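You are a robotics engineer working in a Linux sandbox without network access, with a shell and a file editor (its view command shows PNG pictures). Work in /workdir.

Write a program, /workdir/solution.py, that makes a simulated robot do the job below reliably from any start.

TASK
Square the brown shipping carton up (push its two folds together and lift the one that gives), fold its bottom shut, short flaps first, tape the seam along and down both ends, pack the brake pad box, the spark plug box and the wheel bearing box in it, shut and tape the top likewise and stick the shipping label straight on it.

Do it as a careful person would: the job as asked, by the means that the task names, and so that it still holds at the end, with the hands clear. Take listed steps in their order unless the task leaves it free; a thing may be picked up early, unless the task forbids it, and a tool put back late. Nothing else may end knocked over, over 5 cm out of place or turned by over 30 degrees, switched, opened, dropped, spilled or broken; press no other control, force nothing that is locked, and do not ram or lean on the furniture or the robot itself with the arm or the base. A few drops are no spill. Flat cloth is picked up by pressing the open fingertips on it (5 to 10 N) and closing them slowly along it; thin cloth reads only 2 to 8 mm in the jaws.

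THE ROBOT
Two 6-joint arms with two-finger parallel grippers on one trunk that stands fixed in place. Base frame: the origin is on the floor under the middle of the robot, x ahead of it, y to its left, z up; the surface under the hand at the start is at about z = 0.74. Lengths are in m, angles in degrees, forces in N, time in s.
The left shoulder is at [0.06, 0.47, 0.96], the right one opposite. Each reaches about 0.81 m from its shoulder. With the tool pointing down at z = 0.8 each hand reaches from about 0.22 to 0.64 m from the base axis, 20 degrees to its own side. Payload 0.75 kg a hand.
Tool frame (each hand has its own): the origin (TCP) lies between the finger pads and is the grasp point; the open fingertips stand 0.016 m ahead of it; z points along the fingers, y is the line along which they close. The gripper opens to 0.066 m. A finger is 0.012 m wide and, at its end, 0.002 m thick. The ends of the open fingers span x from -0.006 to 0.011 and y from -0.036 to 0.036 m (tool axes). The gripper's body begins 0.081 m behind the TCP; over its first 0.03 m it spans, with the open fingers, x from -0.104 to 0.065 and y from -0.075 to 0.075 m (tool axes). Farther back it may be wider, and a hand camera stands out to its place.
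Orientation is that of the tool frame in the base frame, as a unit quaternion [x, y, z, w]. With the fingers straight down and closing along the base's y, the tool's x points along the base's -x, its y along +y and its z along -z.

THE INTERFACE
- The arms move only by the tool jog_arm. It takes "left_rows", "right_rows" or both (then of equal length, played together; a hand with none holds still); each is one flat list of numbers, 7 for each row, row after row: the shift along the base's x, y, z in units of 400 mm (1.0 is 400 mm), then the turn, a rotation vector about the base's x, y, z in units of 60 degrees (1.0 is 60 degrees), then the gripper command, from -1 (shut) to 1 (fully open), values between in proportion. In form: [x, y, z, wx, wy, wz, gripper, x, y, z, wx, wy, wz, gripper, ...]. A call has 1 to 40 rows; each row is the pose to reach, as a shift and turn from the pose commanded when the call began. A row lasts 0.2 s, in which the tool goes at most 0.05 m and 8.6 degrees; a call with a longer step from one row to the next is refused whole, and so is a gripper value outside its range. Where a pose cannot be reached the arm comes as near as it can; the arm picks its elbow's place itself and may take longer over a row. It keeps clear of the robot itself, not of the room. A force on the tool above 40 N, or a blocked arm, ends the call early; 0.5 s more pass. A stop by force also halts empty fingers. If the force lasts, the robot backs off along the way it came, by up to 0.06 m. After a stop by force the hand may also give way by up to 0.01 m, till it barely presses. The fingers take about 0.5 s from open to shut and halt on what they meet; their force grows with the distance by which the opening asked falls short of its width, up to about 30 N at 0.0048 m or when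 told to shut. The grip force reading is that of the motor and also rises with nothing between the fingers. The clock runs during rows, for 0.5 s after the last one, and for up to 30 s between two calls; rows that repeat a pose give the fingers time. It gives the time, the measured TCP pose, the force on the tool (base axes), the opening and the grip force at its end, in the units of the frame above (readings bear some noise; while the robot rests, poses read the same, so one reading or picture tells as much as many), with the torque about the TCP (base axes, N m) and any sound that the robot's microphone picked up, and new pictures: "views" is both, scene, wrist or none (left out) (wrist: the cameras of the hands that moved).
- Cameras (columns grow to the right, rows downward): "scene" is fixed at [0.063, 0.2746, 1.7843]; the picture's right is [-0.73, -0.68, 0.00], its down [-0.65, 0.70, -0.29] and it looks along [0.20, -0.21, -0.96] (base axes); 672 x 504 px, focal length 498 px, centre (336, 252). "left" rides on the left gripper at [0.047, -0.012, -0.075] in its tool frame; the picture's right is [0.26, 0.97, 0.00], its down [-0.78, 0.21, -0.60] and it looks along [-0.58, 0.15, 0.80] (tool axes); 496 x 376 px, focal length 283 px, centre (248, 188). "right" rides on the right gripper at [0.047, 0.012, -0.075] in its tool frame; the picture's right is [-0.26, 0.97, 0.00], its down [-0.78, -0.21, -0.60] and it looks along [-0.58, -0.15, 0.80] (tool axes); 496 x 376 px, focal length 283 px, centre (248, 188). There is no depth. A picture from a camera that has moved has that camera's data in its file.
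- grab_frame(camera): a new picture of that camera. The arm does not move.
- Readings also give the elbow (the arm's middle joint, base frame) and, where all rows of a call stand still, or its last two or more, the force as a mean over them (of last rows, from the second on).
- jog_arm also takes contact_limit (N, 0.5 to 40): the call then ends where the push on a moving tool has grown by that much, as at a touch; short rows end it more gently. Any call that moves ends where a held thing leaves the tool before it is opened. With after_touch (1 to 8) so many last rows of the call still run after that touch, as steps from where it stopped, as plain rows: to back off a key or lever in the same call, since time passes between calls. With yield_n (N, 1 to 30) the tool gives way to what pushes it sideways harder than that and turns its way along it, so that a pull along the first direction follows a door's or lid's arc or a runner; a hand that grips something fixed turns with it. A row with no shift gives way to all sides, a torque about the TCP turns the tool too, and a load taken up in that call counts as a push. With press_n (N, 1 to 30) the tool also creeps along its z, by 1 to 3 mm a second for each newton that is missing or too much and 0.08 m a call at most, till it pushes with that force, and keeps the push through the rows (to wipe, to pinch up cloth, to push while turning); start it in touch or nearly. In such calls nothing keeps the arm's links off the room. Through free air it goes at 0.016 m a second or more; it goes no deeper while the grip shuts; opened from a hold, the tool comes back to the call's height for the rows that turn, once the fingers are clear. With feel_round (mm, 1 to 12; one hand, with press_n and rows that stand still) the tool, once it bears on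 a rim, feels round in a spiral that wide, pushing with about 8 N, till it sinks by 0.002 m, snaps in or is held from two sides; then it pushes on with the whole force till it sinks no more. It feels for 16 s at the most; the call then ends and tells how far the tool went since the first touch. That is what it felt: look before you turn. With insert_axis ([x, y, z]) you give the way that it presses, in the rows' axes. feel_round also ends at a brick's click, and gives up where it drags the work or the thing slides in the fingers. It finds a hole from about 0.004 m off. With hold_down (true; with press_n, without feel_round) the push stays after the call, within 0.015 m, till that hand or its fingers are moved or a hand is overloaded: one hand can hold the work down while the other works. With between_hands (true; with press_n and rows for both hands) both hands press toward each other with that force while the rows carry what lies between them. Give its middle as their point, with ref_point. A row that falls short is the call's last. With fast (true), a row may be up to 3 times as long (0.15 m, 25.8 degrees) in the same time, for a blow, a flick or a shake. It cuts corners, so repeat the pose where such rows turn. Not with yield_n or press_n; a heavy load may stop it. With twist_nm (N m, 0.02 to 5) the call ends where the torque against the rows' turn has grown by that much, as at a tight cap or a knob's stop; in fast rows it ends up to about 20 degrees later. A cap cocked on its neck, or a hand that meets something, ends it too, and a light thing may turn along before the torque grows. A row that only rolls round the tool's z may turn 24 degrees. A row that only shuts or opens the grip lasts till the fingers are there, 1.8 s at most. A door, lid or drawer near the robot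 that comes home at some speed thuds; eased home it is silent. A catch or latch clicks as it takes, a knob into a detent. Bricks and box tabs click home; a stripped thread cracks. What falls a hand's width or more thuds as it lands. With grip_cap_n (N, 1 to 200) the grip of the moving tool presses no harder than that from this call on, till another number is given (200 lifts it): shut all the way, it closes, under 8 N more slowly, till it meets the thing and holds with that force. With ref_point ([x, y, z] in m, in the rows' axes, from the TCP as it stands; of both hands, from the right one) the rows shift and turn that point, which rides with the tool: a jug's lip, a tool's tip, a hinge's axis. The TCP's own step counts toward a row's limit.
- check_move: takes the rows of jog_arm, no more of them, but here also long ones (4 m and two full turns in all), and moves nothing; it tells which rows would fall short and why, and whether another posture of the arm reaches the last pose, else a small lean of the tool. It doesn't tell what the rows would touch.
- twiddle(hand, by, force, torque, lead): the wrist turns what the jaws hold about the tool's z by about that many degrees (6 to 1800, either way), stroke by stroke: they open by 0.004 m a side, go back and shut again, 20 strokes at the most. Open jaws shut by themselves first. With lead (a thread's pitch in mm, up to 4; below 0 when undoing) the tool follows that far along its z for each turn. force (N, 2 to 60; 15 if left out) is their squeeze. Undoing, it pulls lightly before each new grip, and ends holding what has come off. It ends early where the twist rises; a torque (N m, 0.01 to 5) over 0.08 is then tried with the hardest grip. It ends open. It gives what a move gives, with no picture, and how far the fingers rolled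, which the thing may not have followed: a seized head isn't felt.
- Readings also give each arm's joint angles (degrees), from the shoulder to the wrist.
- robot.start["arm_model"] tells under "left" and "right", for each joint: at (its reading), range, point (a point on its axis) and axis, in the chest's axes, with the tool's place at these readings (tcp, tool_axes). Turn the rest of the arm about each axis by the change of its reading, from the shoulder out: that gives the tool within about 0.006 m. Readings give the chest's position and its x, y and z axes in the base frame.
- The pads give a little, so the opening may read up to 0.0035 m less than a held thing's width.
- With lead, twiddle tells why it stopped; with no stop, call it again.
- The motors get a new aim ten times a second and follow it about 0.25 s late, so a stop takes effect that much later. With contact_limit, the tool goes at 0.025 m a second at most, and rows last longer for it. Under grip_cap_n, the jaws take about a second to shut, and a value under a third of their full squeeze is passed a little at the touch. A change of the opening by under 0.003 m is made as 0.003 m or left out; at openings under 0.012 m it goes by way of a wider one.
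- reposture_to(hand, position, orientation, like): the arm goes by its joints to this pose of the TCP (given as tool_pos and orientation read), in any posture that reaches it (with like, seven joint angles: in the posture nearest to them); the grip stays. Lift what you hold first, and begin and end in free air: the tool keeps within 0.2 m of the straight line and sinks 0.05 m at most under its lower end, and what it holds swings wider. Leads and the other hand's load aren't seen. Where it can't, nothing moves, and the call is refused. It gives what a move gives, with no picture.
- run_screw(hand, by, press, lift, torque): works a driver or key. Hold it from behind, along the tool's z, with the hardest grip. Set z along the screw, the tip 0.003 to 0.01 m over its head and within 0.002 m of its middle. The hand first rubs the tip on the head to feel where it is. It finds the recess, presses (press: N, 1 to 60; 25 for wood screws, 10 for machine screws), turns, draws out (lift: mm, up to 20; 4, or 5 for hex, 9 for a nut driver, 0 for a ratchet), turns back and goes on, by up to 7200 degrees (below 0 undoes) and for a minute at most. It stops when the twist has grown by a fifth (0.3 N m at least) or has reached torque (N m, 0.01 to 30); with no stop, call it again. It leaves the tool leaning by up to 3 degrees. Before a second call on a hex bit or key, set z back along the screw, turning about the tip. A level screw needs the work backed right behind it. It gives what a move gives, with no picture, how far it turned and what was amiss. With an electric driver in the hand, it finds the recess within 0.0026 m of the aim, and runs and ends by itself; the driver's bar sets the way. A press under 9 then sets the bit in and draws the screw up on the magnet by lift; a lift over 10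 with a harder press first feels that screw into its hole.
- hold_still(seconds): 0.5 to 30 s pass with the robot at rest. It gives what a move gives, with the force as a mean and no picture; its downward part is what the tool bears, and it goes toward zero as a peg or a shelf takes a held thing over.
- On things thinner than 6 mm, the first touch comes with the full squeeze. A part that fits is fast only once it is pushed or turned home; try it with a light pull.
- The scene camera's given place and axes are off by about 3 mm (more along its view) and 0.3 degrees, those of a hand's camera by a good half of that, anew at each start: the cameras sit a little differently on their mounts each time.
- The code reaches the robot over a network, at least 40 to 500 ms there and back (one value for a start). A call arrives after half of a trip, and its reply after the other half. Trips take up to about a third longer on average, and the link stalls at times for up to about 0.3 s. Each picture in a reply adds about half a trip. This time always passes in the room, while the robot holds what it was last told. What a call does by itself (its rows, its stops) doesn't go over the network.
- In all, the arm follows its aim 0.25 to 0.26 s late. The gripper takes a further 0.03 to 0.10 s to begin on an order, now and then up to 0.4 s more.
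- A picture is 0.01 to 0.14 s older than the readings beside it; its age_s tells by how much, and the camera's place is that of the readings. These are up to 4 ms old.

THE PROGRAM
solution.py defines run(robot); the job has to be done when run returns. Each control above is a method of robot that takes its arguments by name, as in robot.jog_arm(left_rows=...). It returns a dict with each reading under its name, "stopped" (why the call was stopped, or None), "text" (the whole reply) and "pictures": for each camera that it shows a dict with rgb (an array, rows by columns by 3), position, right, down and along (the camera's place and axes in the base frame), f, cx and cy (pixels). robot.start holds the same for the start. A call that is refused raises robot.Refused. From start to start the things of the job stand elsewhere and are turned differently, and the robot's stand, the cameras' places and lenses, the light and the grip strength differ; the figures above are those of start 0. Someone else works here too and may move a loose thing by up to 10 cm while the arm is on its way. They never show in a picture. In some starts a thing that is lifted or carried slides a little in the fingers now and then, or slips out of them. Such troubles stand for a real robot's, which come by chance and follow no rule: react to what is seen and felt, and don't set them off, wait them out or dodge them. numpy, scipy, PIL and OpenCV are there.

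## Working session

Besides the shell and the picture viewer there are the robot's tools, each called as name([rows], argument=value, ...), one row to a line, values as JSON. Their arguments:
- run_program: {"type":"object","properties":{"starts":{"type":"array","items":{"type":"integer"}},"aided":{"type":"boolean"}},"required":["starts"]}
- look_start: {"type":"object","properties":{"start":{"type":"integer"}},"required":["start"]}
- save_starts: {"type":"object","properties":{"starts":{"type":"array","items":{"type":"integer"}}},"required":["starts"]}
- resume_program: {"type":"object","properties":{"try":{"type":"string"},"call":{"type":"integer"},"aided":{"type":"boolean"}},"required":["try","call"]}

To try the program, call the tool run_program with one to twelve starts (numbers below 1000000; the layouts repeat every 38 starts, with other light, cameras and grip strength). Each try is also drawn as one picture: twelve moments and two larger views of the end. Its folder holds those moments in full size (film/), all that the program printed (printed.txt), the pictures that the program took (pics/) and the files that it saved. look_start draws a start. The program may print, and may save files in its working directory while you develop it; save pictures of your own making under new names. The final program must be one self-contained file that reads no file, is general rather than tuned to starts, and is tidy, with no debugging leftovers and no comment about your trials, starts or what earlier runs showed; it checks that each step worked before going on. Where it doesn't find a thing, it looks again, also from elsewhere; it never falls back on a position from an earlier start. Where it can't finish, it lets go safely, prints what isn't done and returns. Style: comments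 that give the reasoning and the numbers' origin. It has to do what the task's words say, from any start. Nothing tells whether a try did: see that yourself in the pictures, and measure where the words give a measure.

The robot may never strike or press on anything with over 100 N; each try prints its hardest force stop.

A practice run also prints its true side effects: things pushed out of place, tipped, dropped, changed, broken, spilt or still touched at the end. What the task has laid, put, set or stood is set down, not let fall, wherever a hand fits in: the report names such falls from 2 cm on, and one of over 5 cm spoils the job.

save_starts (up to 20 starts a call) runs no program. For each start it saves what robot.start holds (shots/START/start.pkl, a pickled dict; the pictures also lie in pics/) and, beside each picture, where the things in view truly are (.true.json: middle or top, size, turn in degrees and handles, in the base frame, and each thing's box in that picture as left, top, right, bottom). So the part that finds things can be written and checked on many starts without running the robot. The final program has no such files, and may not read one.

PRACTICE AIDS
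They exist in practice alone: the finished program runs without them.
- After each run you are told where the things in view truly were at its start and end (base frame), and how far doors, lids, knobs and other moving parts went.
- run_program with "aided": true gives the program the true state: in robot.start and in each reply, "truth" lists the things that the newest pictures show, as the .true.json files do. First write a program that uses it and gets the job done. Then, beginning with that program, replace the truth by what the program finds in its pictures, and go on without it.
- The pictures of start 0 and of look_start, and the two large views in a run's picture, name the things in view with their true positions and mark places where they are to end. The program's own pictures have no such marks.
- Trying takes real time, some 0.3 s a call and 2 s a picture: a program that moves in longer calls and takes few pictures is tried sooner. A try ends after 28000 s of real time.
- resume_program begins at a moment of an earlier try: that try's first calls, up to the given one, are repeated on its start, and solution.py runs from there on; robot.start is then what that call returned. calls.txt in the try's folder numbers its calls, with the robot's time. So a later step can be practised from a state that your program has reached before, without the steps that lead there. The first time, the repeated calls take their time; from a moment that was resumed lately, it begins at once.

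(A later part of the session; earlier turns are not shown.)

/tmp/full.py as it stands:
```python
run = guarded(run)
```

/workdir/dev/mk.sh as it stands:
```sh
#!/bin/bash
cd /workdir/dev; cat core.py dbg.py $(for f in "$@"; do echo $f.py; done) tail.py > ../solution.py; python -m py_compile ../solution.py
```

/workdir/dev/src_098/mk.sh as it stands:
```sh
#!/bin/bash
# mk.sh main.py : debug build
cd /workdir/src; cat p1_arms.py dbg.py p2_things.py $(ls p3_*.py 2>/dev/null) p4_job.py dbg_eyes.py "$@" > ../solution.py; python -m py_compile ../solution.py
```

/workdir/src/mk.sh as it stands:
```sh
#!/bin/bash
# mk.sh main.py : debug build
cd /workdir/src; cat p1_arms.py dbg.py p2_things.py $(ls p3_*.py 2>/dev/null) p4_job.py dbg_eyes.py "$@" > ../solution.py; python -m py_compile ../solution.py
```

```bash
cd /workdir && sed -n 1,430p src/p4_job.py
```

```text
# ------------------------------------------------------------------ the job

GUN_SEAT = tilt(0, 44, 180)
OPEN_FLAPS, SHORT_SHUT, RESTING, SHUT = (0, 0), (94, 0), (94, 53), (94, 90)     # the short and long flaps' angles
# Opening the carton: the angle of its walls, the left hand's lean, and the newtons along it and down,
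# which balance its creases (0.42 N m in all) and its weight.
OPENING = [(2, 22, 0, 0), (2, 22, 14, 0), (8, 24, 14, 1), (16, 27, 13, 1.5), (22, 30, 12, 2), (32, 39, 9, 1.5),
           (44, 48, 7, 1), (56, 45, 7, 1), (68, 36, 6, 1.5), (80, 30, 5, 3), (92, 31, 4, 8)]


class Job:
    def __init__(self, robot):
        self.rig = Rig(robot)
        self.left, self.right = self.arms = self.rig.arms
        self.things = {}        # where the loose things were last seen
        self.carton = self.work = self.edge = self.view = self.gun_home = self.seat = self.taken_from = None
        self.hinge, self.raised = BOTTOM_UP, (0, 0)

    def both(self, poses, steps, **options):
        """Move both hands through poses(*step), which gives a waypoint for each."""
        way = [poses(*step) for step in steps]
        self.rig.move({arm: [w[arm] for w in way] for arm in way[0]}, **{'touching': True, 'turn': 20, 'speed': 0.05, **options})

    def rise(self, height, *arms):
        self.rig.move({arm: (np.r_[arm.aim[0][:2], max(arm.aim[0][2], height)], None, None, np.zeros(3))
                       for arm in arms or self.arms})

    def park(self, *arms):
        """From here the arms hide nothing on the table from the scene camera."""
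        poses = {arm: (np.array([0.22, 0.58 * arm.side, 1.06]), tilt(35 * arm.side, 0), OPEN) for arm in arms or self.arms}
        away = {arm: pose for arm, pose in poses.items() if np.linalg.norm(arm.pos - pose[0]) > 0.03}
        if away:
            self.rig.travel(away)

    def recover(self):
        for _ in range(3):
            try:
                return self.let_go()
            except (Trouble, self.rig.robot.Refused) as trouble:
                print(f'Trying to let go: {trouble}.')

    def let_go(self):
        """After trouble: back away from whatever the hands touch, and put down what they hold."""
        rig, left, right = self.rig, self.left, self.right
        for arm in self.arms:
            if arm.width < 0.004 and arm.holding != 'label':
                arm.holding, arm.load = None, 0.0
        empty = [arm for arm in self.arms if not arm.holding]
        rig.move({arm: [(arm.pos, arm.axes, arm.grip or 0.02, np.zeros(3)), (arm.pos, None)] for arm in empty}, touching=True, wait=3)
        for arm in empty:
            arm.contact = TIP
        rig.move({arm: (arm.pos - 0.025 * arm.axes[:, 2] + 0.005 * Z, None) for arm in empty}, speed=0.05)
        self.rise(TABLE + 0.32)
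        if right.holding == 'gun':
            self.return_gun()
        for arm in self.arms:
            if arm.holding in BOXES:
                grip, axes = self.taken_from
                rig.travel({arm: (grip + 0.06 * Z, axes)}, 0.18)
                rig.move({arm: (grip, axes)}, speed=0.04, touching=True)
                arm.holding = None
                rig.grip(arm, OPEN)
                self.rise(TABLE + 0.25, arm)
        left.holding = None
        self.park()

    def obstacles(self, *but):
        return [block for name, spot in self.things.items() if name not in but for block in blocks(name, spot)]

    # -------------------------------------------------------------- looking

    def scene(self):
        """A picture of the table with the arms out of the way."""
        self.park()
        self.view = View(self.rig.look())
        return self.view

    def confirm(self, carton):
        """If someone has moved the carton while the hands were on their way, the table shows where card was."""
        grid = carton, *[np.arange(-0.3, 0.3, 0.004)] * 2, TABLE
        card = self.view.plan(self.view.mask('card') * (self.view.tone[..., 2] > -0.9), *grid)
        now = View(self.rig.look())
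        bared = ndimage.binary_erosion((card > 0.7) & (now.plan(now.mask('table'), *grid) > 0.7))
        print('bared', bared.sum())  # DEBUG
        if bared.sum() > 30:
            raise Trouble('the carton has been moved')

    def survey(self):
        view = self.scene()
        self.edge = find_table_edge(view)
        # Here both arms reach every step of the work, and the carton does not tip over the table's edge.
        self.work = Spot((max(0.35, self.edge + 0.095), 0.005), -21)
        for name in ('gun', 'label', *BOXES):
            self.locate(name, view)
        return view

    def locate(self, name, view=None):
        """Where a loose thing is now. What the scene camera can't see is sought with the hands'
        cameras, beginning where the likeliest match was."""
        spot, share = find_thing(view or self.scene(), name)
        self.report(name, spot, share)  # DEBUG
        outlooks = [np.array([x, y * side, 1.05]) for x, y in ((0.3, 0.25), (0.42, 0.25), (0.3, 0.42), (0.42, 0.42)) for side in (1, -1)]
        outlooks.sort(key=lambda place: np.linalg.norm(place + 0.05 * X - spot.centre))
        while share < 0.5:
            if not outlooks:
                raise Trouble(f'the {name} is not to be seen')
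            arm = self.left if outlooks[0][1] > 0 else self.right
            self.park(*(a for a in self.arms if a is not arm))
            self.rig.travel({arm: (outlooks.pop(0), tilt(0, -10), OPEN)})
            spot, share = find_thing(View(self.rig.look(arm.name)), name)
            self.report(name, spot, share)  # DEBUG
        self.things[name] = spot
        return spot

    def look_closely(self, arm, colours, bodies, point):
        """Find a thing, given as its bodies where it is thought to be, with the camera of the hand that
        is about to take it. That cancels the errors of the scene camera and of the arm's readings.
        Gives what to add to a point of the thing, and to its yaw, to get the hand's aim."""
        shift, turn, share = View(self.rig.look(arm.name)).fit_pose(colours, bodies, point, (0.03, 0.03, 0.006, 3, 3, 8))
        if share < 0.5:
            raise Trouble('it is not where it was seen')
        return arm.pos + (point + shift - arm.pos) @ turned(np.eye(3), turn) - point, turn[2]

    def find_carton(self, *states, view=None):
        """The standing carton, with its flaps in one of these states."""
        view = view or self.scene()
        spot, corner, share = max((find_standing(view, self.carton, self.hinge, flaps) for flaps in states), key=lambda fit: fit[2])
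        keep(view, carton_bodies(spot, corner, self.hinge, *states[0]))  # DEBUG
        self.report('carton', spot, share, corner)  # DEBUG
        if share < 0.55:
            raise Trouble('the carton does not stand as it should')
        self.carton = spot
        return spot

    # -------------------------------------------------------------- squaring

    def find_lying(self):
        spot, corner, share = find_lying(self.scene())
        self.report('lying', spot, share, corner)  # DEBUG
        if share < 0.5:
            raise Trouble('the carton is not to be seen on its side')
        return spot, corner

    def square(self):
        self.survey()
        carton, corner = self.find_lying()
        for _ in range(2):
            goal = self.room_to_square(carton)
            if corner > 15 or goal is carton:
                break
            print('goal', goal)  # DEBUG
            self.slide_flat(carton, goal)
            carton, corner = self.find_lying()
        if corner < 76:
            self.push_open(carton, corner)
        if not 76 <= self.find_lying()[1] <= 108:
            raise Trouble('the carton does not stay open')

    def in_folds(self, carton, corner, lean, along=0, down=0, outside=0.0, raised=(0, 0), start=2):
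        """Poses with the outer fingertips in the grooves of the two folds, pushing toward each other.
        Once the rising wall meets the left hand's inner fingertip, that one takes over."""
        def rising(angle):
            return cos(angle) * carton.u + sin(angle) * Z

        # The left hand needs room to lean, so it shoves the carton to the right while that is still easy.
        before, now = np.interp([start, corner], [20, 44], [0, np.clip(carton.centre[1] + 0.03, 0, 0.05)])
        low = carton(now - before - HALF_LONG, 0, TABLE + 0.003)
        high = low + 2 * HALF_LONG * carton.u + 2 * HALF_WIDE * rising(corner)
        low = low + OPEN * (rising(max(lean, corner + 3.5)) - rising(lean))
        poses = {}
        for arm, place, angle, up in zip(self.arms, (low, high), (lean, 18), raised):
            inward = arm.side * carton.u
            axes = tilt(azimuth(inward), angle, -90 * arm.side)
            poses[arm] = (*at(place - outside * inward + up * Z, axes, jaw(axes, -inward)), OPEN,
                          along * inward - down * (arm is self.right) * Z)
        return poses

    def room_to_square(self, carton):
        """The place near the flat carton's own at which the hands get at both folds."""
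        @functools.cache
        def hands(y):
            """Their low points on the way, from the middle of a carton that lies so far to the left."""
            spot = Spot((0, y), 0)
            poses = [self.in_folds(spot, 2, 22, outside=0.02)] + [self.in_folds(spot, *step) for step in OPENING]
            points = np.vstack([hand_points(*pose) for both in poses for pose in both.values()]) - spot.centre
            return points[points[:, 2] < TABLE + 0.09]

        obstacles = self.obstacles()
        board = np.vstack([corners(np.linspace(-1, 1, 21), [-1, 1], [0]), corners([-1, 1], np.linspace(-1, 1, 15), [0])])
        board = board * [FLAT_SPAN, FLAT_DEPTH, 0] + [HALF_WIDE, 0, TABLE + 0.005]

        def placed(spot, points):
            return spot.centre + points @ rot(Z, spot.yaw).T

        def cost(spot):
            edge = placed(spot, board)
            short = (max(0, 0.012 - clearance(placed(spot, hands(spot.centre[1])), obstacles))
                     + max(0, 0.010 - clearance(np.vstack([edge, placed(carton.toward(spot, 0.5), board)]), obstacles))
                     + max(0, edge[:, 0].max() - farthest) + max(0, self.edge - 0.02 - edge[:, 0].min()))
            awkward = max(0, 0.35 - spot.centre[0]) + max(0, abs(spot.centre[1] - 0.04) - 0.07)       # for the arms
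            moved = np.linalg.norm(spot.centre - carton.centre) + 0.002 * abs(spot.yaw - carton.yaw)
            return short + 0.3 * awkward + 0.03 * moved + 0.003 * (moved > 0) + 0.0005 * max(0, abs(spot.yaw + 90) - 10)

        farthest = max(0.56, placed(carton, board)[:, 0].max())     # the leaflet's stand begins at 0.59
        self.cost = cost  # DEBUG
        return min([carton] + [Spot(carton.centre + [dx, dy, 0], yaw) for dx in np.arange(-5, 4) * 0.025
                               for dy in np.arange(-7, 8) * 0.012 for yaw in [carton.yaw, *range(-104, -75, 7)]], key=cost)

    def slide_flat(self, start, goal):
        """The pads grip the board better than the table does, as long as the hands are upright."""
        def on_top(spot, height, newtons):
            return {arm: (*at(spot(HALF_WIDE - 0.12 * arm.side, 0, TABLE + height), tilt(spot.yaw + 90, 0)), OPEN, -newtons * Z)
                    for arm in self.arms}

        self.rig.travel(on_top(start, 0.12, 0))
        self.confirm(start)
        self.rig.place(on_top(start, 0.03, 0))
        self.both(on_top, [(start, 0.01, 0), (start, 0.01, 6)], speed=0.03)
        self.both(on_top, [(goal, 0.01, 6), (goal, 0.01, 0), (goal, 0.03, 0)], speed=0.04, turn=10)
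        self.rise(TABLE + 0.15)

    def push_open(self, carton, corner):
        """Push the folds together while lifting the right one, and lean the carton on past square,
        for its creases spring back by about 44 degrees."""
        rig, left, right = self.rig, self.left, self.right

        corner = 2 if corner < 5 else corner
        lean = np.interp(corner, *np.array(OPENING).T[:2])

        def beside(outside, raised):
            return self.in_folds(carton, corner, lean, 0, 0, outside, raised, corner)

        rig.travel(beside(0.02, (0.13 + 0.1 * sin(corner), 0.13)))
        self.confirm(carton)
        rig.place(beside(0.02, (0.015, 0.012)), speed=0.1)
        if corner == 2:     # where the fingertips read when they are on the table tells their true height
            rig.move(beside(0.02, (-0.008, -0.016)), speed=0.02, touching=True)
            self.raised = [(arm.pos + arm.axes @ jaw(arm.axes, arm.side * Y))[2] - TABLE for arm in self.arms]
        print('table', np.round(self.raised, 4))  # DEBUG
        for outside in (0.016, 0.012, 0.008, 0.004):
            rig.move(beside(outside, self.raised), speed=0.02)

        def hold(*step):
            return self.in_folds(carton, *step, 0.002, self.raised, corner)

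        def lean_on(steps, speed):
            poses = [hold(angle, 0, *newtons)[right] for angle, *newtons in steps]
            rig.move({right: [right.within_reach(*pose, about=jaw(pose[1], carton.u)) for pose in poses]}, speed=speed, touching=True)

        for step in OPENING:
            if step[0] >= corner:
                self.both(hold, [step])
            if step[0] in (22, 44, 68): self.check(step[0])  # DEBUG
        # From here on the push down keeps the carton from sliding, and the left hand is in the way.
        rig.move({left: (left.aim[0] - 0.025 * carton.u, None, None, np.zeros(3))}, speed=0.04, touching=True)
        self.check('off')  # DEBUG
        rig.move({left: (left.aim[0] + 0.14 * Z - 0.075 * carton.u, None)})
        lean_on([(102, 3, 8), (112, 2, 8), (122, 1, 8), (135, 1, 8)], 0.05)
        self.check('deep')  # DEBUG
        rig.wait(20)
        lean_on([(122, 2, 6), (110, 2, 5), (98, 1, 4), (86, 1, 2), (76, 0, 0)], 0.08)
        self.check('back')  # DEBUG
        self.rise(TABLE + 0.24)

    def stand_up(self):
        """A quarter turn between the hands sets the carton on its top flaps. Lying crosswise on the
        walls, the jaws also keep the open carton from shearing."""
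        view = self.scene()
        lying, corner, share = find_lying(view)
        if self.carton is None or share > find_standing(view, self.carton, self.hinge, OPEN_FLAPS)[2]:
            if corner < 70:
                self.square()
                lying, corner = self.find_lying()
            start, end = lying.moved(0.1 * cos(corner), -0.021, 90), Spot((self.work.centre[0] + 0.07, -0.025), 0)
            self.carton = end.moved(-0.054, 0, -90)
            self.quarter_turn(HALF_LONG, (start, 0.14, 3), (end, 0.161, 3), (-45, 45), 90, OPEN)
        self.find_carton(OPEN_FLAPS)

    # -------------------------------------------------------------- flaps

    def fold_short_flaps(self):
        """Both at once, so that the pushes cancel. A level push would shear the carton, whose
        corners are softer than the flaps' creases, so the fold is begun from above: the sloping
        back of a finger slides down the flap's edge. A crease springs back by 44 degrees, so the
        flaps are held well below level, or the long flaps would jam on them."""
        carton, rig, hinge = self.find_carton(OPEN_FLAPS), self.rig, self.hinge

        def hands(angle, lean, back=0.0, newtons=4, gap=BOARD):
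            """With back, the flap's edge lies that far up the finger; else the tip is on its face.
            The hands' rails pass each other only if the jaws are open or the hands lean outward."""
            poses, opening = {}, OPEN * (angle < 55)
            for arm in self.arms:
                out = -arm.side * carton.u
                point, normal = on_flap(carton, out, hinge, angle, FLAP if back else 0.055, gap)
                # Slanted by 13 degrees, the lump on the hand's side passes inside the upright long flap.
                axes = rot(carton.u, 13) @ tilt(azimuth(-out), lean, -90 * arm.side)
                push = -newtons * (unit(out + Z) if back else normal)
                poses[arm] = (*at(point, axes, jaw(axes, -out, back, opening)), opening, push)
            return poses

        plough = [(0, -12, 0.010, 0), (5, -12, 0.014, 3), (15, -12, 0.020, 3), (25, -12, 0.025, 3), (36, -12, 0, 3)]
        press = [(55, 12), (72, 16), (90, 17), (106, 16), (122, 14), (138, 9), (153, 2)]
        start = hands(0, -12, 0.01, 0, 0.02)
        rig.travel({arm: [(start[arm][0] + 0.04 * Z, start[arm][1], OPEN)] + [hands(*s)[arm] for s in press] for arm in self.arms})
        self.confirm(carton)
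        rig.place(start, speed=0.08)
        self.both(hands, plough, speed=0.025)
        self.check('plough')  # DEBUG
        self.both(hands, press[:1], turn=10)
        self.check('shut')  # DEBUG
        self.both(hands, press[1:] + [(*press[-1], 0, 7)])      # till the fingers' backs lie on the creases
        self.check('deep')  # DEBUG
        rig.wait(14)
        self.both(hands, [(*s, 0, 0) for s in press[-2:0:-1]], speed=0.08)
        self.rise(hinge + FLAP + 0.05)
        self.check('short done')  # DEBUG

    def fold_long_flaps(self):
        """Both at once with the shut fingertips, and held shut long enough for the creases to set.
        They spring back to about 50 degrees, from where one hand can press both down."""
        carton, rig, hinge = self.find_carton(SHORT_SHUT), self.rig, self.hinge
        extra = {arm: np.zeros(3) for arm in self.arms}

        def hands(angle, radius, share=1.0, gap=BOARD):
            poses = {}
            for arm in self.arms:
                out = arm.side * carton.v
                point, normal = on_flap(carton, out, hinge, angle, radius, gap)
                axes = tilt(azimuth(-out) + 40 * (arm is self.left), np.interp(angle, [55, 82], [45, 50]))
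                edge = TIP - 0.006 * np.clip(5 * axes[:, 0] @ normal, -1, 1) * X
                moment = 0.4 * min(angle / 44, 1)       # N m, as a crease resists
                poses[arm] = (*at(point, axes, edge), 0.0, share * (extra[arm] - moment / radius * normal))
            return poses

        steps = [(10, 0.066), (20, 0.065), (30, 0.064), (42, 0.063), (55, 0.062), (70, 0.061), (82, 0.060), (90, 0.060)]
        rig.travel({arm: [hands(0, 0.125, 0, 0.035)[arm]] + [hands(*s)[arm] for s in steps] for arm in self.arms})
        self.confirm(carton)
        rig.place(hands(0, 0.066, 0, 0.024), speed=0.08)
        self.both(hands, [(0, 0.066)], speed=0.02)
        for step in steps:
            self.both(hands, [step], speed=0.03 if step[0] < 60 else 0.05)
            if step[0] in (55, 90): self.check(step[0])  # DEBUG
            for arm in self.arms:       # creases differ: add the push that the hand's lag shows to be missing
                extra[arm] += 0.6 * np.linalg.solve(arm.give() + 0.001 * np.eye(3), arm.lag())
        rig.wait(14)
        self.both(hands, [(80, 0.06, 0.6), (65, 0.06, 0.25), (50, 0.06, 0), (30, 0.06, 0), (30, 0.075, 0, 0.03)])
        self.rise(hinge + FLAP + 0.05)
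        self.check('long done')  # DEBUG

    # -------------------------------------------------------------- turning the carton

    def bring_to_work(self):
        """Pinch a long flap and move the carton by it. The hands reach the long flaps and the seam
        only when the seam points away from the robot."""
        rig, hand = self.rig, self.right

        def pinch(carton, height, opening):
            return carton(0, -HALF_WIDE, self.hinge + height), tilt(carton.yaw + 180, 22), opening

        for _ in range(3):
            start = self.find_carton(OPEN_FLAPS)
            if np.linalg.norm(start.centre - self.work.centre) < 0.016 and abs(start.yaw - self.work.yaw) < 5:
                return
            # Dragging shears the carton; going a little too far and back undoes that.
            way = [pinch(start.toward(self.work, f), 0.0685, 0.0) for f in [*np.linspace(0, 1.2, 13), 1]]
            rig.travel({hand: [pinch(start, 0.135, OPEN)] + way})
            self.confirm(start)
            rig.place({hand: pinch(start, 0.0675, OPEN)}, speed=0.08)
            rig.grip(hand, 0)
            rig.move({hand: way}, turn=20, speed=0.05, touching=True)
            rig.grip(hand, 0.04)
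            self.rise(self.hinge + 0.135, hand)
            self.carton = self.work
        self.find_carton(OPEN_FLAPS)

    def quarter_turn(self, half, first, last, rolls, by, left_opening):
        """Clamp the carton between the hands, turn it and set it down. First and last are the grip's
        spot and height and the hands' pitch. The hands are never quite square to the walls: with
        their jaws parallel, only one fingertip of each may touch, and the carton would swing between
        these two. So the jaws lie crosswise, or one hand is shut."""
        def clamp(share, lift=0.0, gap=0.0, newtons=0):
            grip, pitch, poses = first[0].toward(last[0], share), first[2] + share * (last[2] - first[2]), {}
            # Following this height, the edge over which the carton tips stays level.
            height = TABLE + first[1] * cos(90 * share) + last[1] * sin(90 * share) + lift
            for arm, roll, opening in zip(self.arms, rolls, (left_opening, OPEN)):
                out = arm.side * grip.v
                axes = rot(grip.v, roll + by * share) @ tilt(azimuth(-out), 90)
                axes = rot(grip.u, arm.side * pitch) @ axes
                poses[arm] = (*at(grip(0, 0, height) + (half + BOARD + gap) * out, axes), opening, -newtons * out)
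            return poses

        turn = [(share, 0.022, 0, 9) for share in np.linspace(0, 1, 7)]
        self.rig.travel({arm: [clamp(0, 0.12, 0.03)[arm]] + [clamp(*step)[arm] for step in turn] for arm in self.arms})
        self.confirm(first[0])
        self.rig.place(clamp(0, 0, 0.025))
        self.both(clamp, [(0,), (0, 0, 0, 9)], speed=0.03)
        self.check('clamped')  # DEBUG
        self.both(clamp, turn, speed=0.06, turn=25)
        self.check('turned')  # DEBUG
        self.both(clamp, [(1, -0.008, 0, 9), (1, -0.008), (1, 0, 0.03)], speed=0.03)
        self.check('quarter')  # DEBUG
        self.rise(TABLE + 0.32)

    def turn_over(self):
        """Two quarter turns about the carton's width, with a look and a new grip in between.
        Where the taped seam is tells how far the carton has got."""
        for _ in range(5):
            view = self.scene()
            on_end, end_fit = find_on_end(view, self.work)
            flat, _, flat_fit = find_standing(view, self.work, BOTTOM_UP, SHUT)
            face = -(WALL + FLAP + BOARD) / 2
            end_fit *= taped(view, on_end(face, 0, TABLE + 0.02), on_end(face, 0, TABLE + 0.23), on_end.v)
            flat_fit *= taped(view, flat(-0.11, 0, BOTTOM_UP + BOARD), flat(0.11, 0, BOTTOM_UP + BOARD), flat.v)
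            print('fits', end_fit, flat_fit)  # DEBUG
            if max(end_fit, flat_fit) < 0.4:
                self.hinge, self.carton = UPRIGHT, self.work
                self.find_carton(OPEN_FLAPS, view=view)
                return
            if flat_fit > end_fit:
                self.quarter_turn(HALF_WIDE, (flat.moved(0.015), 0.148, 3), (self.work.moved(-0.025, 0, 12), 0.139, 3), (45, 45), -90, 0.0)
            else:       # this grip ends at the walls' rim, as high as it can be, for the hands to stay off the table
                self.quarter_turn(HALF_WIDE, (on_end, 0.145, 2), (self.work.moved(-0.021, 0, 3), 0.0955, 11), (90, 90), -90, 0.0)
        raise Trouble('the carton does not turn over')

    # -------------------------------------------------------------- tape

    def take_gun(self):
        """The gun's weight turns it in the jaws till its handle rests on the hand's body, with the
```

```bash
cd /workdir && sed -n 431,870p src/p4_job.py
```

```text
        hand leaning some 44 degrees to it; taken at 33 degrees, it hardly swings. The wrist is all but
        straight here, so the hand goes by its joints as far as it can."""
        rig, hand, gun = self.rig, self.right, self.locate('gun')
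        grip, axes = gun(*GUN_GRIP[:2], GUN_MIDDLE + GUN_GRIP[2]), tilt(gun.yaw, 33, 180)

        def above(*heights):
            return {hand: [(grip + height * Z, axes) for height in heights]}

        rig.travel(above(0.06, 0.04, 0.02, 0), 0.14)
        shift, turn = self.look_closely(hand, ['red'], gun_bodies(*gun.centre[:2], gun.yaw), grip)
        grip, axes = grip + shift, rot(Z, turn) @ axes
        rig.place(above(0.04), speed=0.1)
        rig.place(above(0), speed=0.05)
        rig.grip(hand, 0)
        if abs(hand.width - 0.022) > 0.004:
            raise Trouble('the hand missed the handle')
        self.gun_home = self.gun_home or Spot(np.maximum(grip[:2], [0.362, -1]), gun.yaw + turn)      # nearer, the hand meets the platform
        hand.holding = 'gun'
        rig.move({hand: (grip + 0.06 * Z, axes, None, 3 * Z)}, speed=0.05, touching=True)
        hand.push = np.zeros(3)
        self.seat_gun(rot(Z, turn) @ GUN_SEAT)      # the hand is turned against its readings, and stays so
        hand.load, hand.load_at = GUN_WEIGHT, GUN_SEAT.T @ (0.03 * X - GUN_GRIP)
        rig.hoist(hand, 0.26)

    def seat_gun(self, seat):
        """Seat is the hand's orientation, as it is read, in the gun's frame. Its errors arise at the wrist."""
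        wrist = GUN_GRIP - HAND * GUN_SEAT[:, 2]
        self.seat, self.right.contact = seat, seat.T @ (GUN_ROLLER - wrist) - HAND * Z

    def return_gun(self):
        rig, hand, grip, axes = self.rig, self.right, self.gun_home(0, 0, GUN_MIDDLE + GUN_GRIP[2]), rot(Z, self.gun_home.yaw) @ GUN_SEAT
        rig.travel({hand: [(grip + height * Z, axes) for height in (0.06, 0.04, 0.02, 0)]}, 0.26)
        rig.place({hand: (grip + 0.03 * Z, axes)}, speed=0.1)
        hand.load, hand.contact, hand.holding = 0.0, TIP, None
        rig.move({hand: (grip - 0.003 * Z, axes)}, speed=0.02, touching=True)
        rig.grip(hand, OPEN)
        rig.move({hand: (grip + 0.06 * Z, axes)}, speed=0.1)
        rig.hoist(hand, 0.14)

    def tape_seam(self):
        """A strip that has gone wrong is taped over when this is tried again."""
        strip = Strip(self, self.find_carton(RESTING, SHUT))
        self.take_gun()
        try:
            strip.lay()
        finally:
            strip.withdraw()
        self.return_gun()
        self.check('returned', 'scene', 'gun')  # DEBUG
        carton, top = self.find_carton(SHUT), self.hinge + BOARD
        self.show_tape(self.view)  # DEBUG
        if taped(self.view, carton(-0.11, 0, top), carton(0.11, 0, top), carton.v) < 0.9:
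            raise Trouble('the tape does not cover the seam')

    # -------------------------------------------------------------- packing

    def grasp_for(self, name, box):
        """The hand, the yaw and the shift along the box with which most room is left round the hand."""
        length, width, _ = BOXES[name]
        arm = self.left if box.centre[1] > 0 else self.right
        obstacles = self.obstacles(name) + [PLATFORM, Block(self.carton, 2 * HALF_LONG + 0.01, 2 * HALF_WIDE + 0.01, UPRIGHT + FLAP)]
        choices = []
        for turn in range(0, 360, 90 if length == width else 180):
            for shift in (0, -0.012, 0.012):
                spot = box.moved(0, 0, turn).moved(shift)
                poses = [(spot(0, 0, TABLE + height), tilt(spot.yaw, 0), min(width + 0.016, OPEN)) for height in (0.024, 0.05, 0.08, 0.14)]
                room = clearance(np.vstack([hand_points(*pose) for pose in poses]), obstacles)
                twist = abs(wrap(spot.yaw - azimuth(box.centre - arm.shoulder)))
                choices.append((min(room, 0.012) - 0.2 * abs(shift) - twist * 1e-5 - (twist > 160), room, spot, shift))
        return (arm, *max(choices, key=lambda c: c[0])[1:])

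    def slide_box(self, name, box):
        """Draw a box that stands too near something out into the open, with the fingertips on its top."""
        rig, arm = self.rig, self.grasp_for(name, box)[0]
        length, width, height = BOXES[name]
        obstacles = self.obstacles(name) + [PLATFORM, Block(self.carton, 2 * HALF_LONG + 0.01, 2 * HALF_WIDE + 0.01, UPRIGHT + FLAP)]

        def on_top(spot, above=0.0, newtons=0):
            return (*at(spot(0, 0, TABLE + height + above), tilt(spot.yaw, 0)), 0.0, -newtons * Z)

        def room(spot):
            return min(clearance(hand_points(*on_top(spot)), obstacles), 0.015) - 1e-5 * abs(wrap(spot.yaw - azimuth(box.centre - arm.shoulder)))

        def merit(shift):
            path = np.vstack([cuboid(Spot(box.centre + f * shift, box.yaw), length, width, TABLE + 0.01, TABLE + 0.02) for f in (0.3, 0.6, 1)])
            return (min(self.grasp_for(name, Spot(box.centre + shift, box.yaw))[1], 0.02) + min(clearance(path, obstacles), 0.005)
                    + min(path[:, 0].min() - self.edge, 0) - 0.05 * np.linalg.norm(shift))

        press = max((box.moved(along, 0, turn) for along in (0, -0.2 * length, 0.2 * length) for turn in range(0, 360, 45)), key=room)
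        shift = max((distance * heading(a) for distance in (0.025, 0.05) for a in range(0, 360, 30)), key=merit)
        goal = Spot(press.centre + shift, press.yaw)
        print('slide box', box, press, np.round(shift, 3), room(press), merit(shift))  # DEBUG
        rig.travel({arm: on_top(press, 0.2)})
        rig.place({arm: on_top(press, 0.02)})
        rig.move({arm: [on_top(press), on_top(press, 0, 4), on_top(goal, 0, 4), on_top(goal), on_top(goal, 0.02)]}, speed=0.03, touching=True)
        self.rise(1.0, arm)

    def pack(self, name, side, floor):
        """The hand's rail (0.15 m) only just fits across the carton (0.17 m). Leaning the hand
        sideways puts the box down beside the middle, so that there is room for two rows."""
        rig, (length, width, height) = self.rig, BOXES[name]
        for slides_left in (2, 1, 0):
            carton = self.find_carton(OPEN_FLAPS)
            box = self.locate(name, self.view)
            arm, room, spot, along = self.grasp_for(name, box)
            print('grasp', arm.name, round(room, 3), spot, along)  # DEBUG
            if room > 0.004 or not slides_left:
                break
            self.slide_box(name, box)
        grip, axes, opening = spot(0, 0, TABLE + 0.024), tilt(spot.yaw, 0), min(width + 0.016, OPEN)
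        rig.travel({arm: [(grip + 0.22 * Z, axes, OPEN), (grip, axes)]})
        rig.place({arm: (grip + 0.075 * Z, axes)})
        shift, turn = self.look_closely(arm, [BOX_COLOURS[name], 'white'], [cuboid(box, length, width, TABLE, TABLE + height)], grip)
        grip, axes = grip + shift, rot(Z, turn) @ axes
        rig.place({arm: (grip + 0.035 * Z, axes, opening)}, speed=0.08)
        rig.place({arm: (grip, axes)}, speed=0.05)
        rig.grip(arm, 0, 12)
        print(name, arm.width)  # DEBUG
        if abs(arm.width - width) > 0.005:
            raise Trouble('the hand missed the box')
        arm.holding, self.taken_from = name, (grip, axes)
        rig.move({arm: (grip + 0.22 * Z, axes)})
        axes = rot(carton.u, side * 20) @ tilt(carton.yaw, 0)
        low = floor + 0.024 * cos(20) + width / 2 * sin(20)

        def inside(across, height):
            return carton(along - 0.003, side * across, height), axes

        rig.travel({arm: [inside(0.022, 0.985), inside(0.032, low)]})
        self.confirm(carton)
        rig.place({arm: inside(0.022, 0.97)})
        arm.holding = None      # should it slip out now, it is inside
        for step in ((0.022, 0.9), (0.032, 0.86), (0.032, low - 0.005)):
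            rig.move({arm: inside(*step)}, speed=0.05, touching=True)
        self.check('down', arm.name, name)  # DEBUG
        rig.grip(arm, OPEN)
        rig.move({arm: [inside(0.024, low + 0.025), inside(0.028, 0.86), inside(0.022, 0.9), inside(0.022, 0.985)]}, speed=0.08)
        self.check('packed', arm.name, 'box')  # DEBUG
        del self.things[name]
        box, share = find_box(self.scene(), name)
        if share > 0.5 and np.linalg.norm(box.centre - carton.centre) > HALF_LONG + 0.03:
            raise Trouble('the box lies outside')

    # -------------------------------------------------------------- the label

    def stick_label(self):
        """Pinch the end that stands out over the feeder, lay the other end on a long flap, and hold
        it there with the right hand while the left one comes off the glue. Then wipe it down."""
        rig, left, right, top, shelf = self.rig, self.left, self.right, UPRIGHT + BOARD, TABLE + FEEDER[2]
        carton, label = self.find_carton(SHUT), self.locate('label', self.view)
        shift, turn = np.zeros(3), 0.0

        def hold(spot, along, height, opening=None):
            """The hand comes from a little aside, where the wrist is clear of its ends and of the platform."""
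            return (*at(spot(along, 0, height) + shift, tilt(spot.yaw + turn, 65, 90) @ rot(Y, 15)), opening)

        rig.travel({left: [hold(label, -0.1, shelf + 0.2, OPEN), hold(label, -0.046, shelf)]})
        rig.place({left: hold(label, -0.1, shelf + 0.025)}, speed=0.1)
        shift, turn = self.look_closely(left, ['white'], [cuboid(label, *LABEL, shelf, shelf)], label(-0.046, 0, shelf))
        rig.place({left: hold(label, -0.085, shelf, 0.03)}, speed=0.08)
        rig.place({left: hold(label, -0.046, shelf)}, speed=0.04)
        rig.grip(left, 0)
        left.holding = 'label'
        rig.move({left: [hold(label, -0.04, shelf + 0.03), hold(label, -0.02, shelf + 0.08), hold(label, -0.02, shelf + 0.15)]},
                 speed=0.05, touching=True)
        self.check('lifted', 'scene', 'label')  # DEBUG
        goal = carton.moved(0, 0.043)
        rig.travel({left: hold(goal, -0.017, top + 0.12)})
        rig.place({left: hold(goal, -0.017, top + 0.095)})
        self.check('hover', 'scene', 'ship')  # DEBUG
        # The label hangs at 45 degrees; its far end stays put while the hand sinks round it.
        rig.move({left: [hold(goal, -0.017, top + 0.07), hold(goal, -0.03, top + 0.052), hold(goal, -0.032, top + 0.049)]},
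                 speed=0.03, touching=True)

        def dab(across, height, newtons=0):
            return (*at(goal(0.04, across, top + height), tilt(carton.yaw + 120, 20 - 220 * across)), 0.0, -newtons * Z)

        def wipe(along, opening, height=0.0, newtons=0):
            return (*at(goal(along, 0, top + height), tilt(carton.yaw, 35), TIP + 0.004 * X), opening, -newtons * Z)

        rig.travel({right: dab(0, 0.09)})
        rig.move({right: [dab(0, 0.012), dab(0, 0, 4)]}, speed=0.04, touching=True)
        self.check('dab', 'scene', 'ship')  # DEBUG
        left.holding = None
        rig.grip(left, 0.014)
        rig.move({left: [hold(goal, -0.075, top + 0.048), hold(goal, -0.10, top + 0.09)]}, speed=0.03, touching=True)
        rig.move({right: [dab(0, 0), dab(0, 0.025), dab(-0.1, 0.025), dab(-0.1, 0.008), dab(-0.1, 0, 10)]}, speed=0.05, touching=True)
        rig.travel({left: wipe(0.03, 0.016, 0.07)})
        for opening in (0.016, 0.05):
            rig.move({left: [wipe(0.03, opening, 0.03)]})
            rig.move({left: [wipe(0.045, opening, 0.01), wipe(0.045, opening, 0, 3), wipe(-0.055, opening, 0, 3), wipe(-0.055, opening),
                             wipe(-0.055, opening, 0.03)]}, speed=0.04, touching=True)
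            self.check('wiped', 'scene', 'ship')  # DEBUG
        rig.move({right: [dab(-0.1, 0), dab(-0.1, 0.03)]}, speed=0.05)
        self.rise(top + 0.12)
        carton = self.find_carton(SHUT)
        self.check('end', 'scene', 'ship')  # DEBUG
        stuck, share = find_stuck_label(self.view, carton.moved(0, 0.043), top)
        print('label', np.round(1000 * (stuck.centre - carton.centre) @ carton.axes), round(stuck.yaw - carton.yaw, 1), round(share, 2))  # DEBUG
        if share < 0.5:
            raise Trouble('the label does not lie on the carton')
        if abs(stuck.yaw - carton.yaw) > 6:
            print(f'The label is {abs(stuck.yaw - carton.yaw):.0f} degrees askew.')

    def steps(self):
        return [('square the carton up', self.square),
                ('stand it up', self.stand_up),
                ('turn it', self.bring_to_work),
                ("fold the bottom's short flaps", self.fold_short_flaps),
                ("fold the bottom's long flaps", self.fold_long_flaps),
                ('tape the bottom', self.tape_seam),
                ('turn the carton over', self.turn_over),
                ('set it straight', self.bring_to_work),
                ('pack the brake pad box', lambda: self.pack('brake pad box', -1, FLOOR)),
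                ('pack the spark plug box', lambda: self.pack('spark plug box', 1, FLOOR)),
                ('pack the wheel bearing box', lambda: self.pack('wheel bearing box', 1, FLOOR + BOXES['spark plug box'][2])),
                ("fold the top's short flaps", self.fold_short_flaps),
                ("fold the top's long flaps", self.fold_long_flaps),
                ('tape the top', self.tape_seam),
                ('stick the label on', self.stick_label)]


class Strip:
    """One strip of tape: up the far wall, along the seam and down the near wall, while the left hand
    holds the flaps down. The tape takes hold from about 5 N on a wall and 9 N on the springy top, with
    the roller square to the card and within some 15 mm of the seam. It is heard to rip off the roll
    every 26 mm, and to snap when it is cut. The gun is a long lever on the arm's errors, so the left
    hand's camera has to tell where the roller is."""

    END = HALF_LONG + BOARD + ROLLER_RADIUS     # where the roller's axis is when it runs on a wall
    STEEP = 63                                  # with less rake, the blade is near the wall; with more, the hand meets the platform

    def __init__(self, job, carton):
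        self.job, self.rig, self.left, self.right, self.carton = job, job.rig, job.left, job.right, carton
        self.top = job.hinge + BOARD
        self.upright = np.c_[-Z, carton.u, -carton.v]       # the gun's axes with its handle straight up
        self.off = np.zeros(3)      # what to add to the roller's place to get the arm's aim
        self.lean = 0               # of the handle, to the right

    def pressing(self, along, across, height, axes, opening, newtons):
        return (*at(self.carton(along, across, self.top + height), axes, TIP + 0.004 * X), opening, -newtons * Z)

    def astride(self, height, newtons=0):
        return self.pressing(-0.03 - height / 2, 0, height, tilt(self.carton.yaw, 38), OPEN, newtons)

    def beside(self, height, newtons=0):
        return self.pressing(-0.03, 0.06, height, tilt(self.carton.yaw - 50, 45), 0.0, newtons)

    def behind(self, height, newtons=0):
        return self.pressing(-0.06, 0, height, rot(self.carton.u, -6) @ tilt(self.carton.yaw - 180, 24), OPEN, newtons)

    def roller(self, along, height, rake, forward=0, down=0):
        """Rake: how far the handle leans ahead of the roller, from upright."""
        axes = self.upright @ rot(Z, rake) @ rot(Y, self.lean) @ self.job.seat
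        return (*at(self.carton(along, 0, self.top + height) + self.off, axes, self.right.contact), None, forward * self.carton.u - down * Z)

    def roll(self, *steps, speed=0.03, wait=0):
        self.rig.heard.clear()
        self.rig.move({self.right: [self.roller(*step) for step in steps]}, speed=speed, turn=15, touching=True, wait=wait)
        self.job.check_gun(steps[-1], self.top)  # DEBUG
        return list(self.rig.heard)

    def hover(self, *step, speed=0.05):
        self.rig.place({self.right: self.roller(*step)}, within=0.002, speed=speed)

    def feel(self, direction):
        """Take the surface to be where the roller has come to rest."""
        self.off -= direction * (self.right.lag() @ direction)

    def seen(self, place, swing):
        """The roller is at this place, and the gun has swung to the left by this angle about its grip."""
        pivot = self.job.seat.T @ rot(Y, swing) @ self.job.seat
        self.job.seat, self.right.contact = self.job.seat @ pivot.T, pivot @ self.right.contact
        self.off = self.right.point() - place

    def view(self, ahead):
        card = corners(np.arange(-3, 4) * 0.006 - (0.02 if ahead > 0 else 0.06), [-0.034, -0.03, 0.03, 0.034], [self.top])
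        view = View(self.rig.look('left'), self.carton.centre + card @ self.carton.axes.T)
        if not any(view.settle_on(self.carton, self.top, ahead, taped) for taped in ((False, True) if ahead > 0 else (True,))):
            raise Trouble('the seam is not where it should be')
        return view

    def sight_ahead(self):
        """Tells how far the roller was beside the seam."""
        self.hover(0.125, 0.04, 0, speed=0.15)
        self.job.check_gun('sight', self.top)  # DEBUG
        place = self.carton(0.125, 0, self.top + 0.04)
        shift, turn, share = self.view(1).fit_pose(TAPE_COLOURS, [place + body @ self.upright.T for body in tape_bodies()], place,
                                                   (0.015, 0.008, 0.025, 0, 8, 0), self.upright, [0.022 * s for s in (Z, -Z, X, -X)])
        if share < 0.5:
            return np.inf
        self.seen(place + shift, turn[1])
        return abs(shift @ self.carton.v)

    def sight_back(self, aside):
        """On the way here the handle keeps to the seam and the roller swings off it. Afterwards
        the roller runs that far aside to the left."""
        self.hover(-0.16, 0.014, self.STEEP)
        self.job.check_gun('back', self.top)  # DEBUG
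        thought = self.right.point() - self.off
        place, match = find_roller(self.view(-1), self.carton, thought)
        print('roller', np.round(1000 * (place - self.carton(0, 0, self.top)) @ self.carton.axes), round(match, 2))  # DEBUG
        if match < 0.6:
            raise Trouble('the roller is not to be seen')
        place = place - aside * self.carton.v
        self.seen(place, math.degrees((place - thought) @ self.carton.v / (GUN_ROLLER - GUN_GRIP)[0]))

    def lay(self):
        rig, left, right, end = self.rig, self.left, self.right, self.END
        rig.travel({right: [self.roller(0.125, 0.12, 0), self.roller(end, 0, 0), self.roller(0, 0, 9), self.roller(-end, -0.05, self.STEEP)]})
        if abs(right.width - 0.022) > 0.002:
            raise Trouble('the gun has slid in the hand')
        rig.travel({left: self.astride(0.12)})
        self.job.confirm(self.carton)
        rig.place({left: self.astride(0.055)}, speed=0.1)
        rig.move({left: [self.astride(0.035, 1), self.astride(0, 12), self.astride(0, 18)]}, speed=0.03, touching=True)
        self.sight_ahead()
        if not any(self.sight_ahead() < 0.008 for _ in range(3)):
            raise Trouble('the gun does not sit in the hand as it should')
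        self.far_wall()
        self.seam()
        rig.move({left: [self.beside(0), self.beside(0.05)]}, speed=0.06)
        rig.travel({left: [self.behind(0.05), self.behind(0)]})
        rig.move({left: [self.behind(0.006), self.behind(0, 16)]}, speed=0.04, touching=True)
        self.near_wall()

    def withdraw(self):
        """From wherever the hands are. The carton is held till the gun is off it."""
        rig, left, right, carton = self.rig, self.left, self.right, self.carton
        along, _, height = (right.point() - self.off - carton(0, 0, self.top)) @ carton.axes
        back = 0.03 * np.sign(along) * (abs(along) > 0.11 and height < 0.01) * carton.u
        lift = max(0.05 - height, 0) * Z
        rig.move({right: [(right.pos, None, None, np.zeros(3)), (right.pos + back, None), (right.pos + back + lift, None)]}, speed=0.05, touching=True)
        rig.move({left: [(left.pos, None, None, np.zeros(3)), (left.pos + 0.08 * Z, None)]}, speed=0.06)
        self.job.park(left)
        rig.move({right: self.roller(max(along, -self.END), 0.1, 20)})

    def far_wall(self):
        """The gun must not move back, or it tears the tape off; coming from below takes up the joints' slack."""
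        end = self.END
        self.rig.move({self.right: [self.roller(end + 0.035, 0.03, 0), self.roller(end + 0.035, -0.064, 0)]}, speed=0.1)
        self.hover(end + 0.02, -0.048, 0)
        for newtons, height in ((3, -0.047), (5, -0.045), (6.5, -0.043), (8, -0.04), (9, -0.036)):
            if 'rip' in self.roll((end, height, 0, -newtons), speed=0.02, wait=2):
                break
        else:
            raise Trouble('the tape does not take hold')
        self.roll((end, 0.0, 0, -np.clip(newtons + 1, 6, 8)), (end, 0.012, 0, -3), (end - 0.005, 0.03, 3))

    def seam(self):
        """At a rake of 9 degrees, the roller lies under the grip; at others, this load twists the handle in the jaws."""
        rig, left, right, carton = self.rig, self.left, self.right, self.carton

        def go(along):
            if 'snap' in self.roll((along, 0.008, 9, -2, 9)) or right.lag()[2] > 0.015:
                raise Trouble('the roller has left the seam')
            self.feel(Z)

        # The gun can swing to the right in the jaws, but not to the left, where it rests on the hand.
        # So it leans the safe way by a little.
        self.lean, self.off = 4, self.off + 0.004 * carton.v
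        self.roll((0.102, 0.03, 9))
        self.roll((0.1, 0.008, 9, -1, 9))
        go(0.08)
        go(0.055)
        rig.move({left: [self.astride(0), self.astride(0.045)]}, speed=0.05)
        rig.move({left: [self.beside(0.045), self.beside(0.002)]}, speed=0.06)
        rig.move({left: self.beside(0, 16)}, touching=True)
        for along in (0.0, -0.05, -0.085):
            go(along)
        on_top = right.point()[2]
        for along in np.arange(-0.095, -0.15, -0.007):     # till it runs off the top, with its axis at -0.13
            self.roll((along, 0.007, 9, -1, 9))
            if right.point()[2] < on_top - 0.006:
                break
        self.feel(carton.u)
        self.off += (along + 0.13) * carton.u - 0.004 * carton.v
        self.roll((-0.135, 0.014, 9))
        self.lean = 0
        self.roll((-0.152, 0.014, 30), (-0.16, 0.014, self.STEEP))

    def near_wall(self):
        """The wall's push twists the handle and prises the jaws apart by some 1.5 mm. For each of
        these, the roller sinks by 9 mm and swings as far to the right."""
        right, end, loose = self.right, self.END, self.right.width

        def twist():
            return right.width - loose

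        for _ in range(3):
            for _ in range(2):
                self.sight_back(np.clip(0.009 - 9 * twist(), 0, 0.009))
            heard, height, newtons, sunk, laid = [], -0.006, 3, twist(), 0.0
            self.hover(-0.155, height, self.STEEP)
            while 'snap' not in heard and height - 9 * (twist() - sunk) > (-0.062 if heard else -0.04):
                heard += self.roll((-end, height, self.STEEP, newtons))
                self.feel(self.carton.u)
                if self.rig.heard:
                    laid = 9 * (twist() - sunk) - height
                if newtons >= 5 or twist() > 0.0016:
                    height -= 0.008
                if twist() > 0.0022:
                    newtons = max(newtons - 1, 4)
                elif newtons < (5 if heard else 7):
                    newtons += 1
            if heard:
                break
            self.roll((-end, height, self.STEEP), (-end - 0.025, height, self.STEEP), (-end - 0.025, 0.014, self.STEEP))
        # Brought upright, the gun sets its blade on the tape, 25 mm behind the roller.
        for rake in (self.STEEP, 54, 46, 38, 30):
            if 'snap' in heard:
                break
            heard += self.roll((-end, height, rake, 5))
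        self.roll((-end, height, rake), (-end - 0.03, height, 35))
        print('laid', laid)  # DEBUG
        if laid < 0.028:        # at the last rip; the tape goes on for up to 26 mm more
            raise Trouble('the tape does not reach down the near end')


def run(robot):
    """Each step begins by looking at how things stand, so it can simply be tried again."""
    job = Job(robot)
    steps = job.steps()
    for done, (what, step) in enumerate(steps):
        print('=====', what, job.rig.time)  # DEBUG
        for _ in range(4):
            try:
                step()
                break
            except (Trouble, robot.Refused) as trouble:
                print(f'Trying to {what}: {trouble}.')
                job.check('trouble', 'scene', 'box', 'gun', 'ship')  # DEBUG
                job.recover()
        else:
            print('Not done: ' + '; '.join(what for what, _ in steps[done:]) + '.')
            return
    print('All done.')
```

```bash
cd /workdir && src/mk.sh /tmp/full.py && cat dev/q.sh
```

```text
#!/bin/bash
# q.sh run start from [to] : like p.sh, joins the state line to its check line and drops long-flap detail
/workdir/dev/p.sh $1 $2 "${3:-.}" 400 | sed -n "1,/${4:-NEVER}/p" | awk '/^ t /{sub(/^ t [0-9.]+ ang/,""); printf " |%s\n",$0; open=0; next} {if(open) printf "\n"; printf "%s",$0; open=1} END{printf "\n"}' | grep -v '^-- ([0-8][0-9], 0\.06' | sed -E 's/ lag//g; s/ yaw//; s/ tilt 0//; s/ \{\}//; s/ bot:/B/g; s/ top:/T/g; s/\.0( |$)/\1/g; s/ true None//; s/([^0-9])0\.([0-9])/\1.\2/g' | cut -c1-${W:-170}
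```

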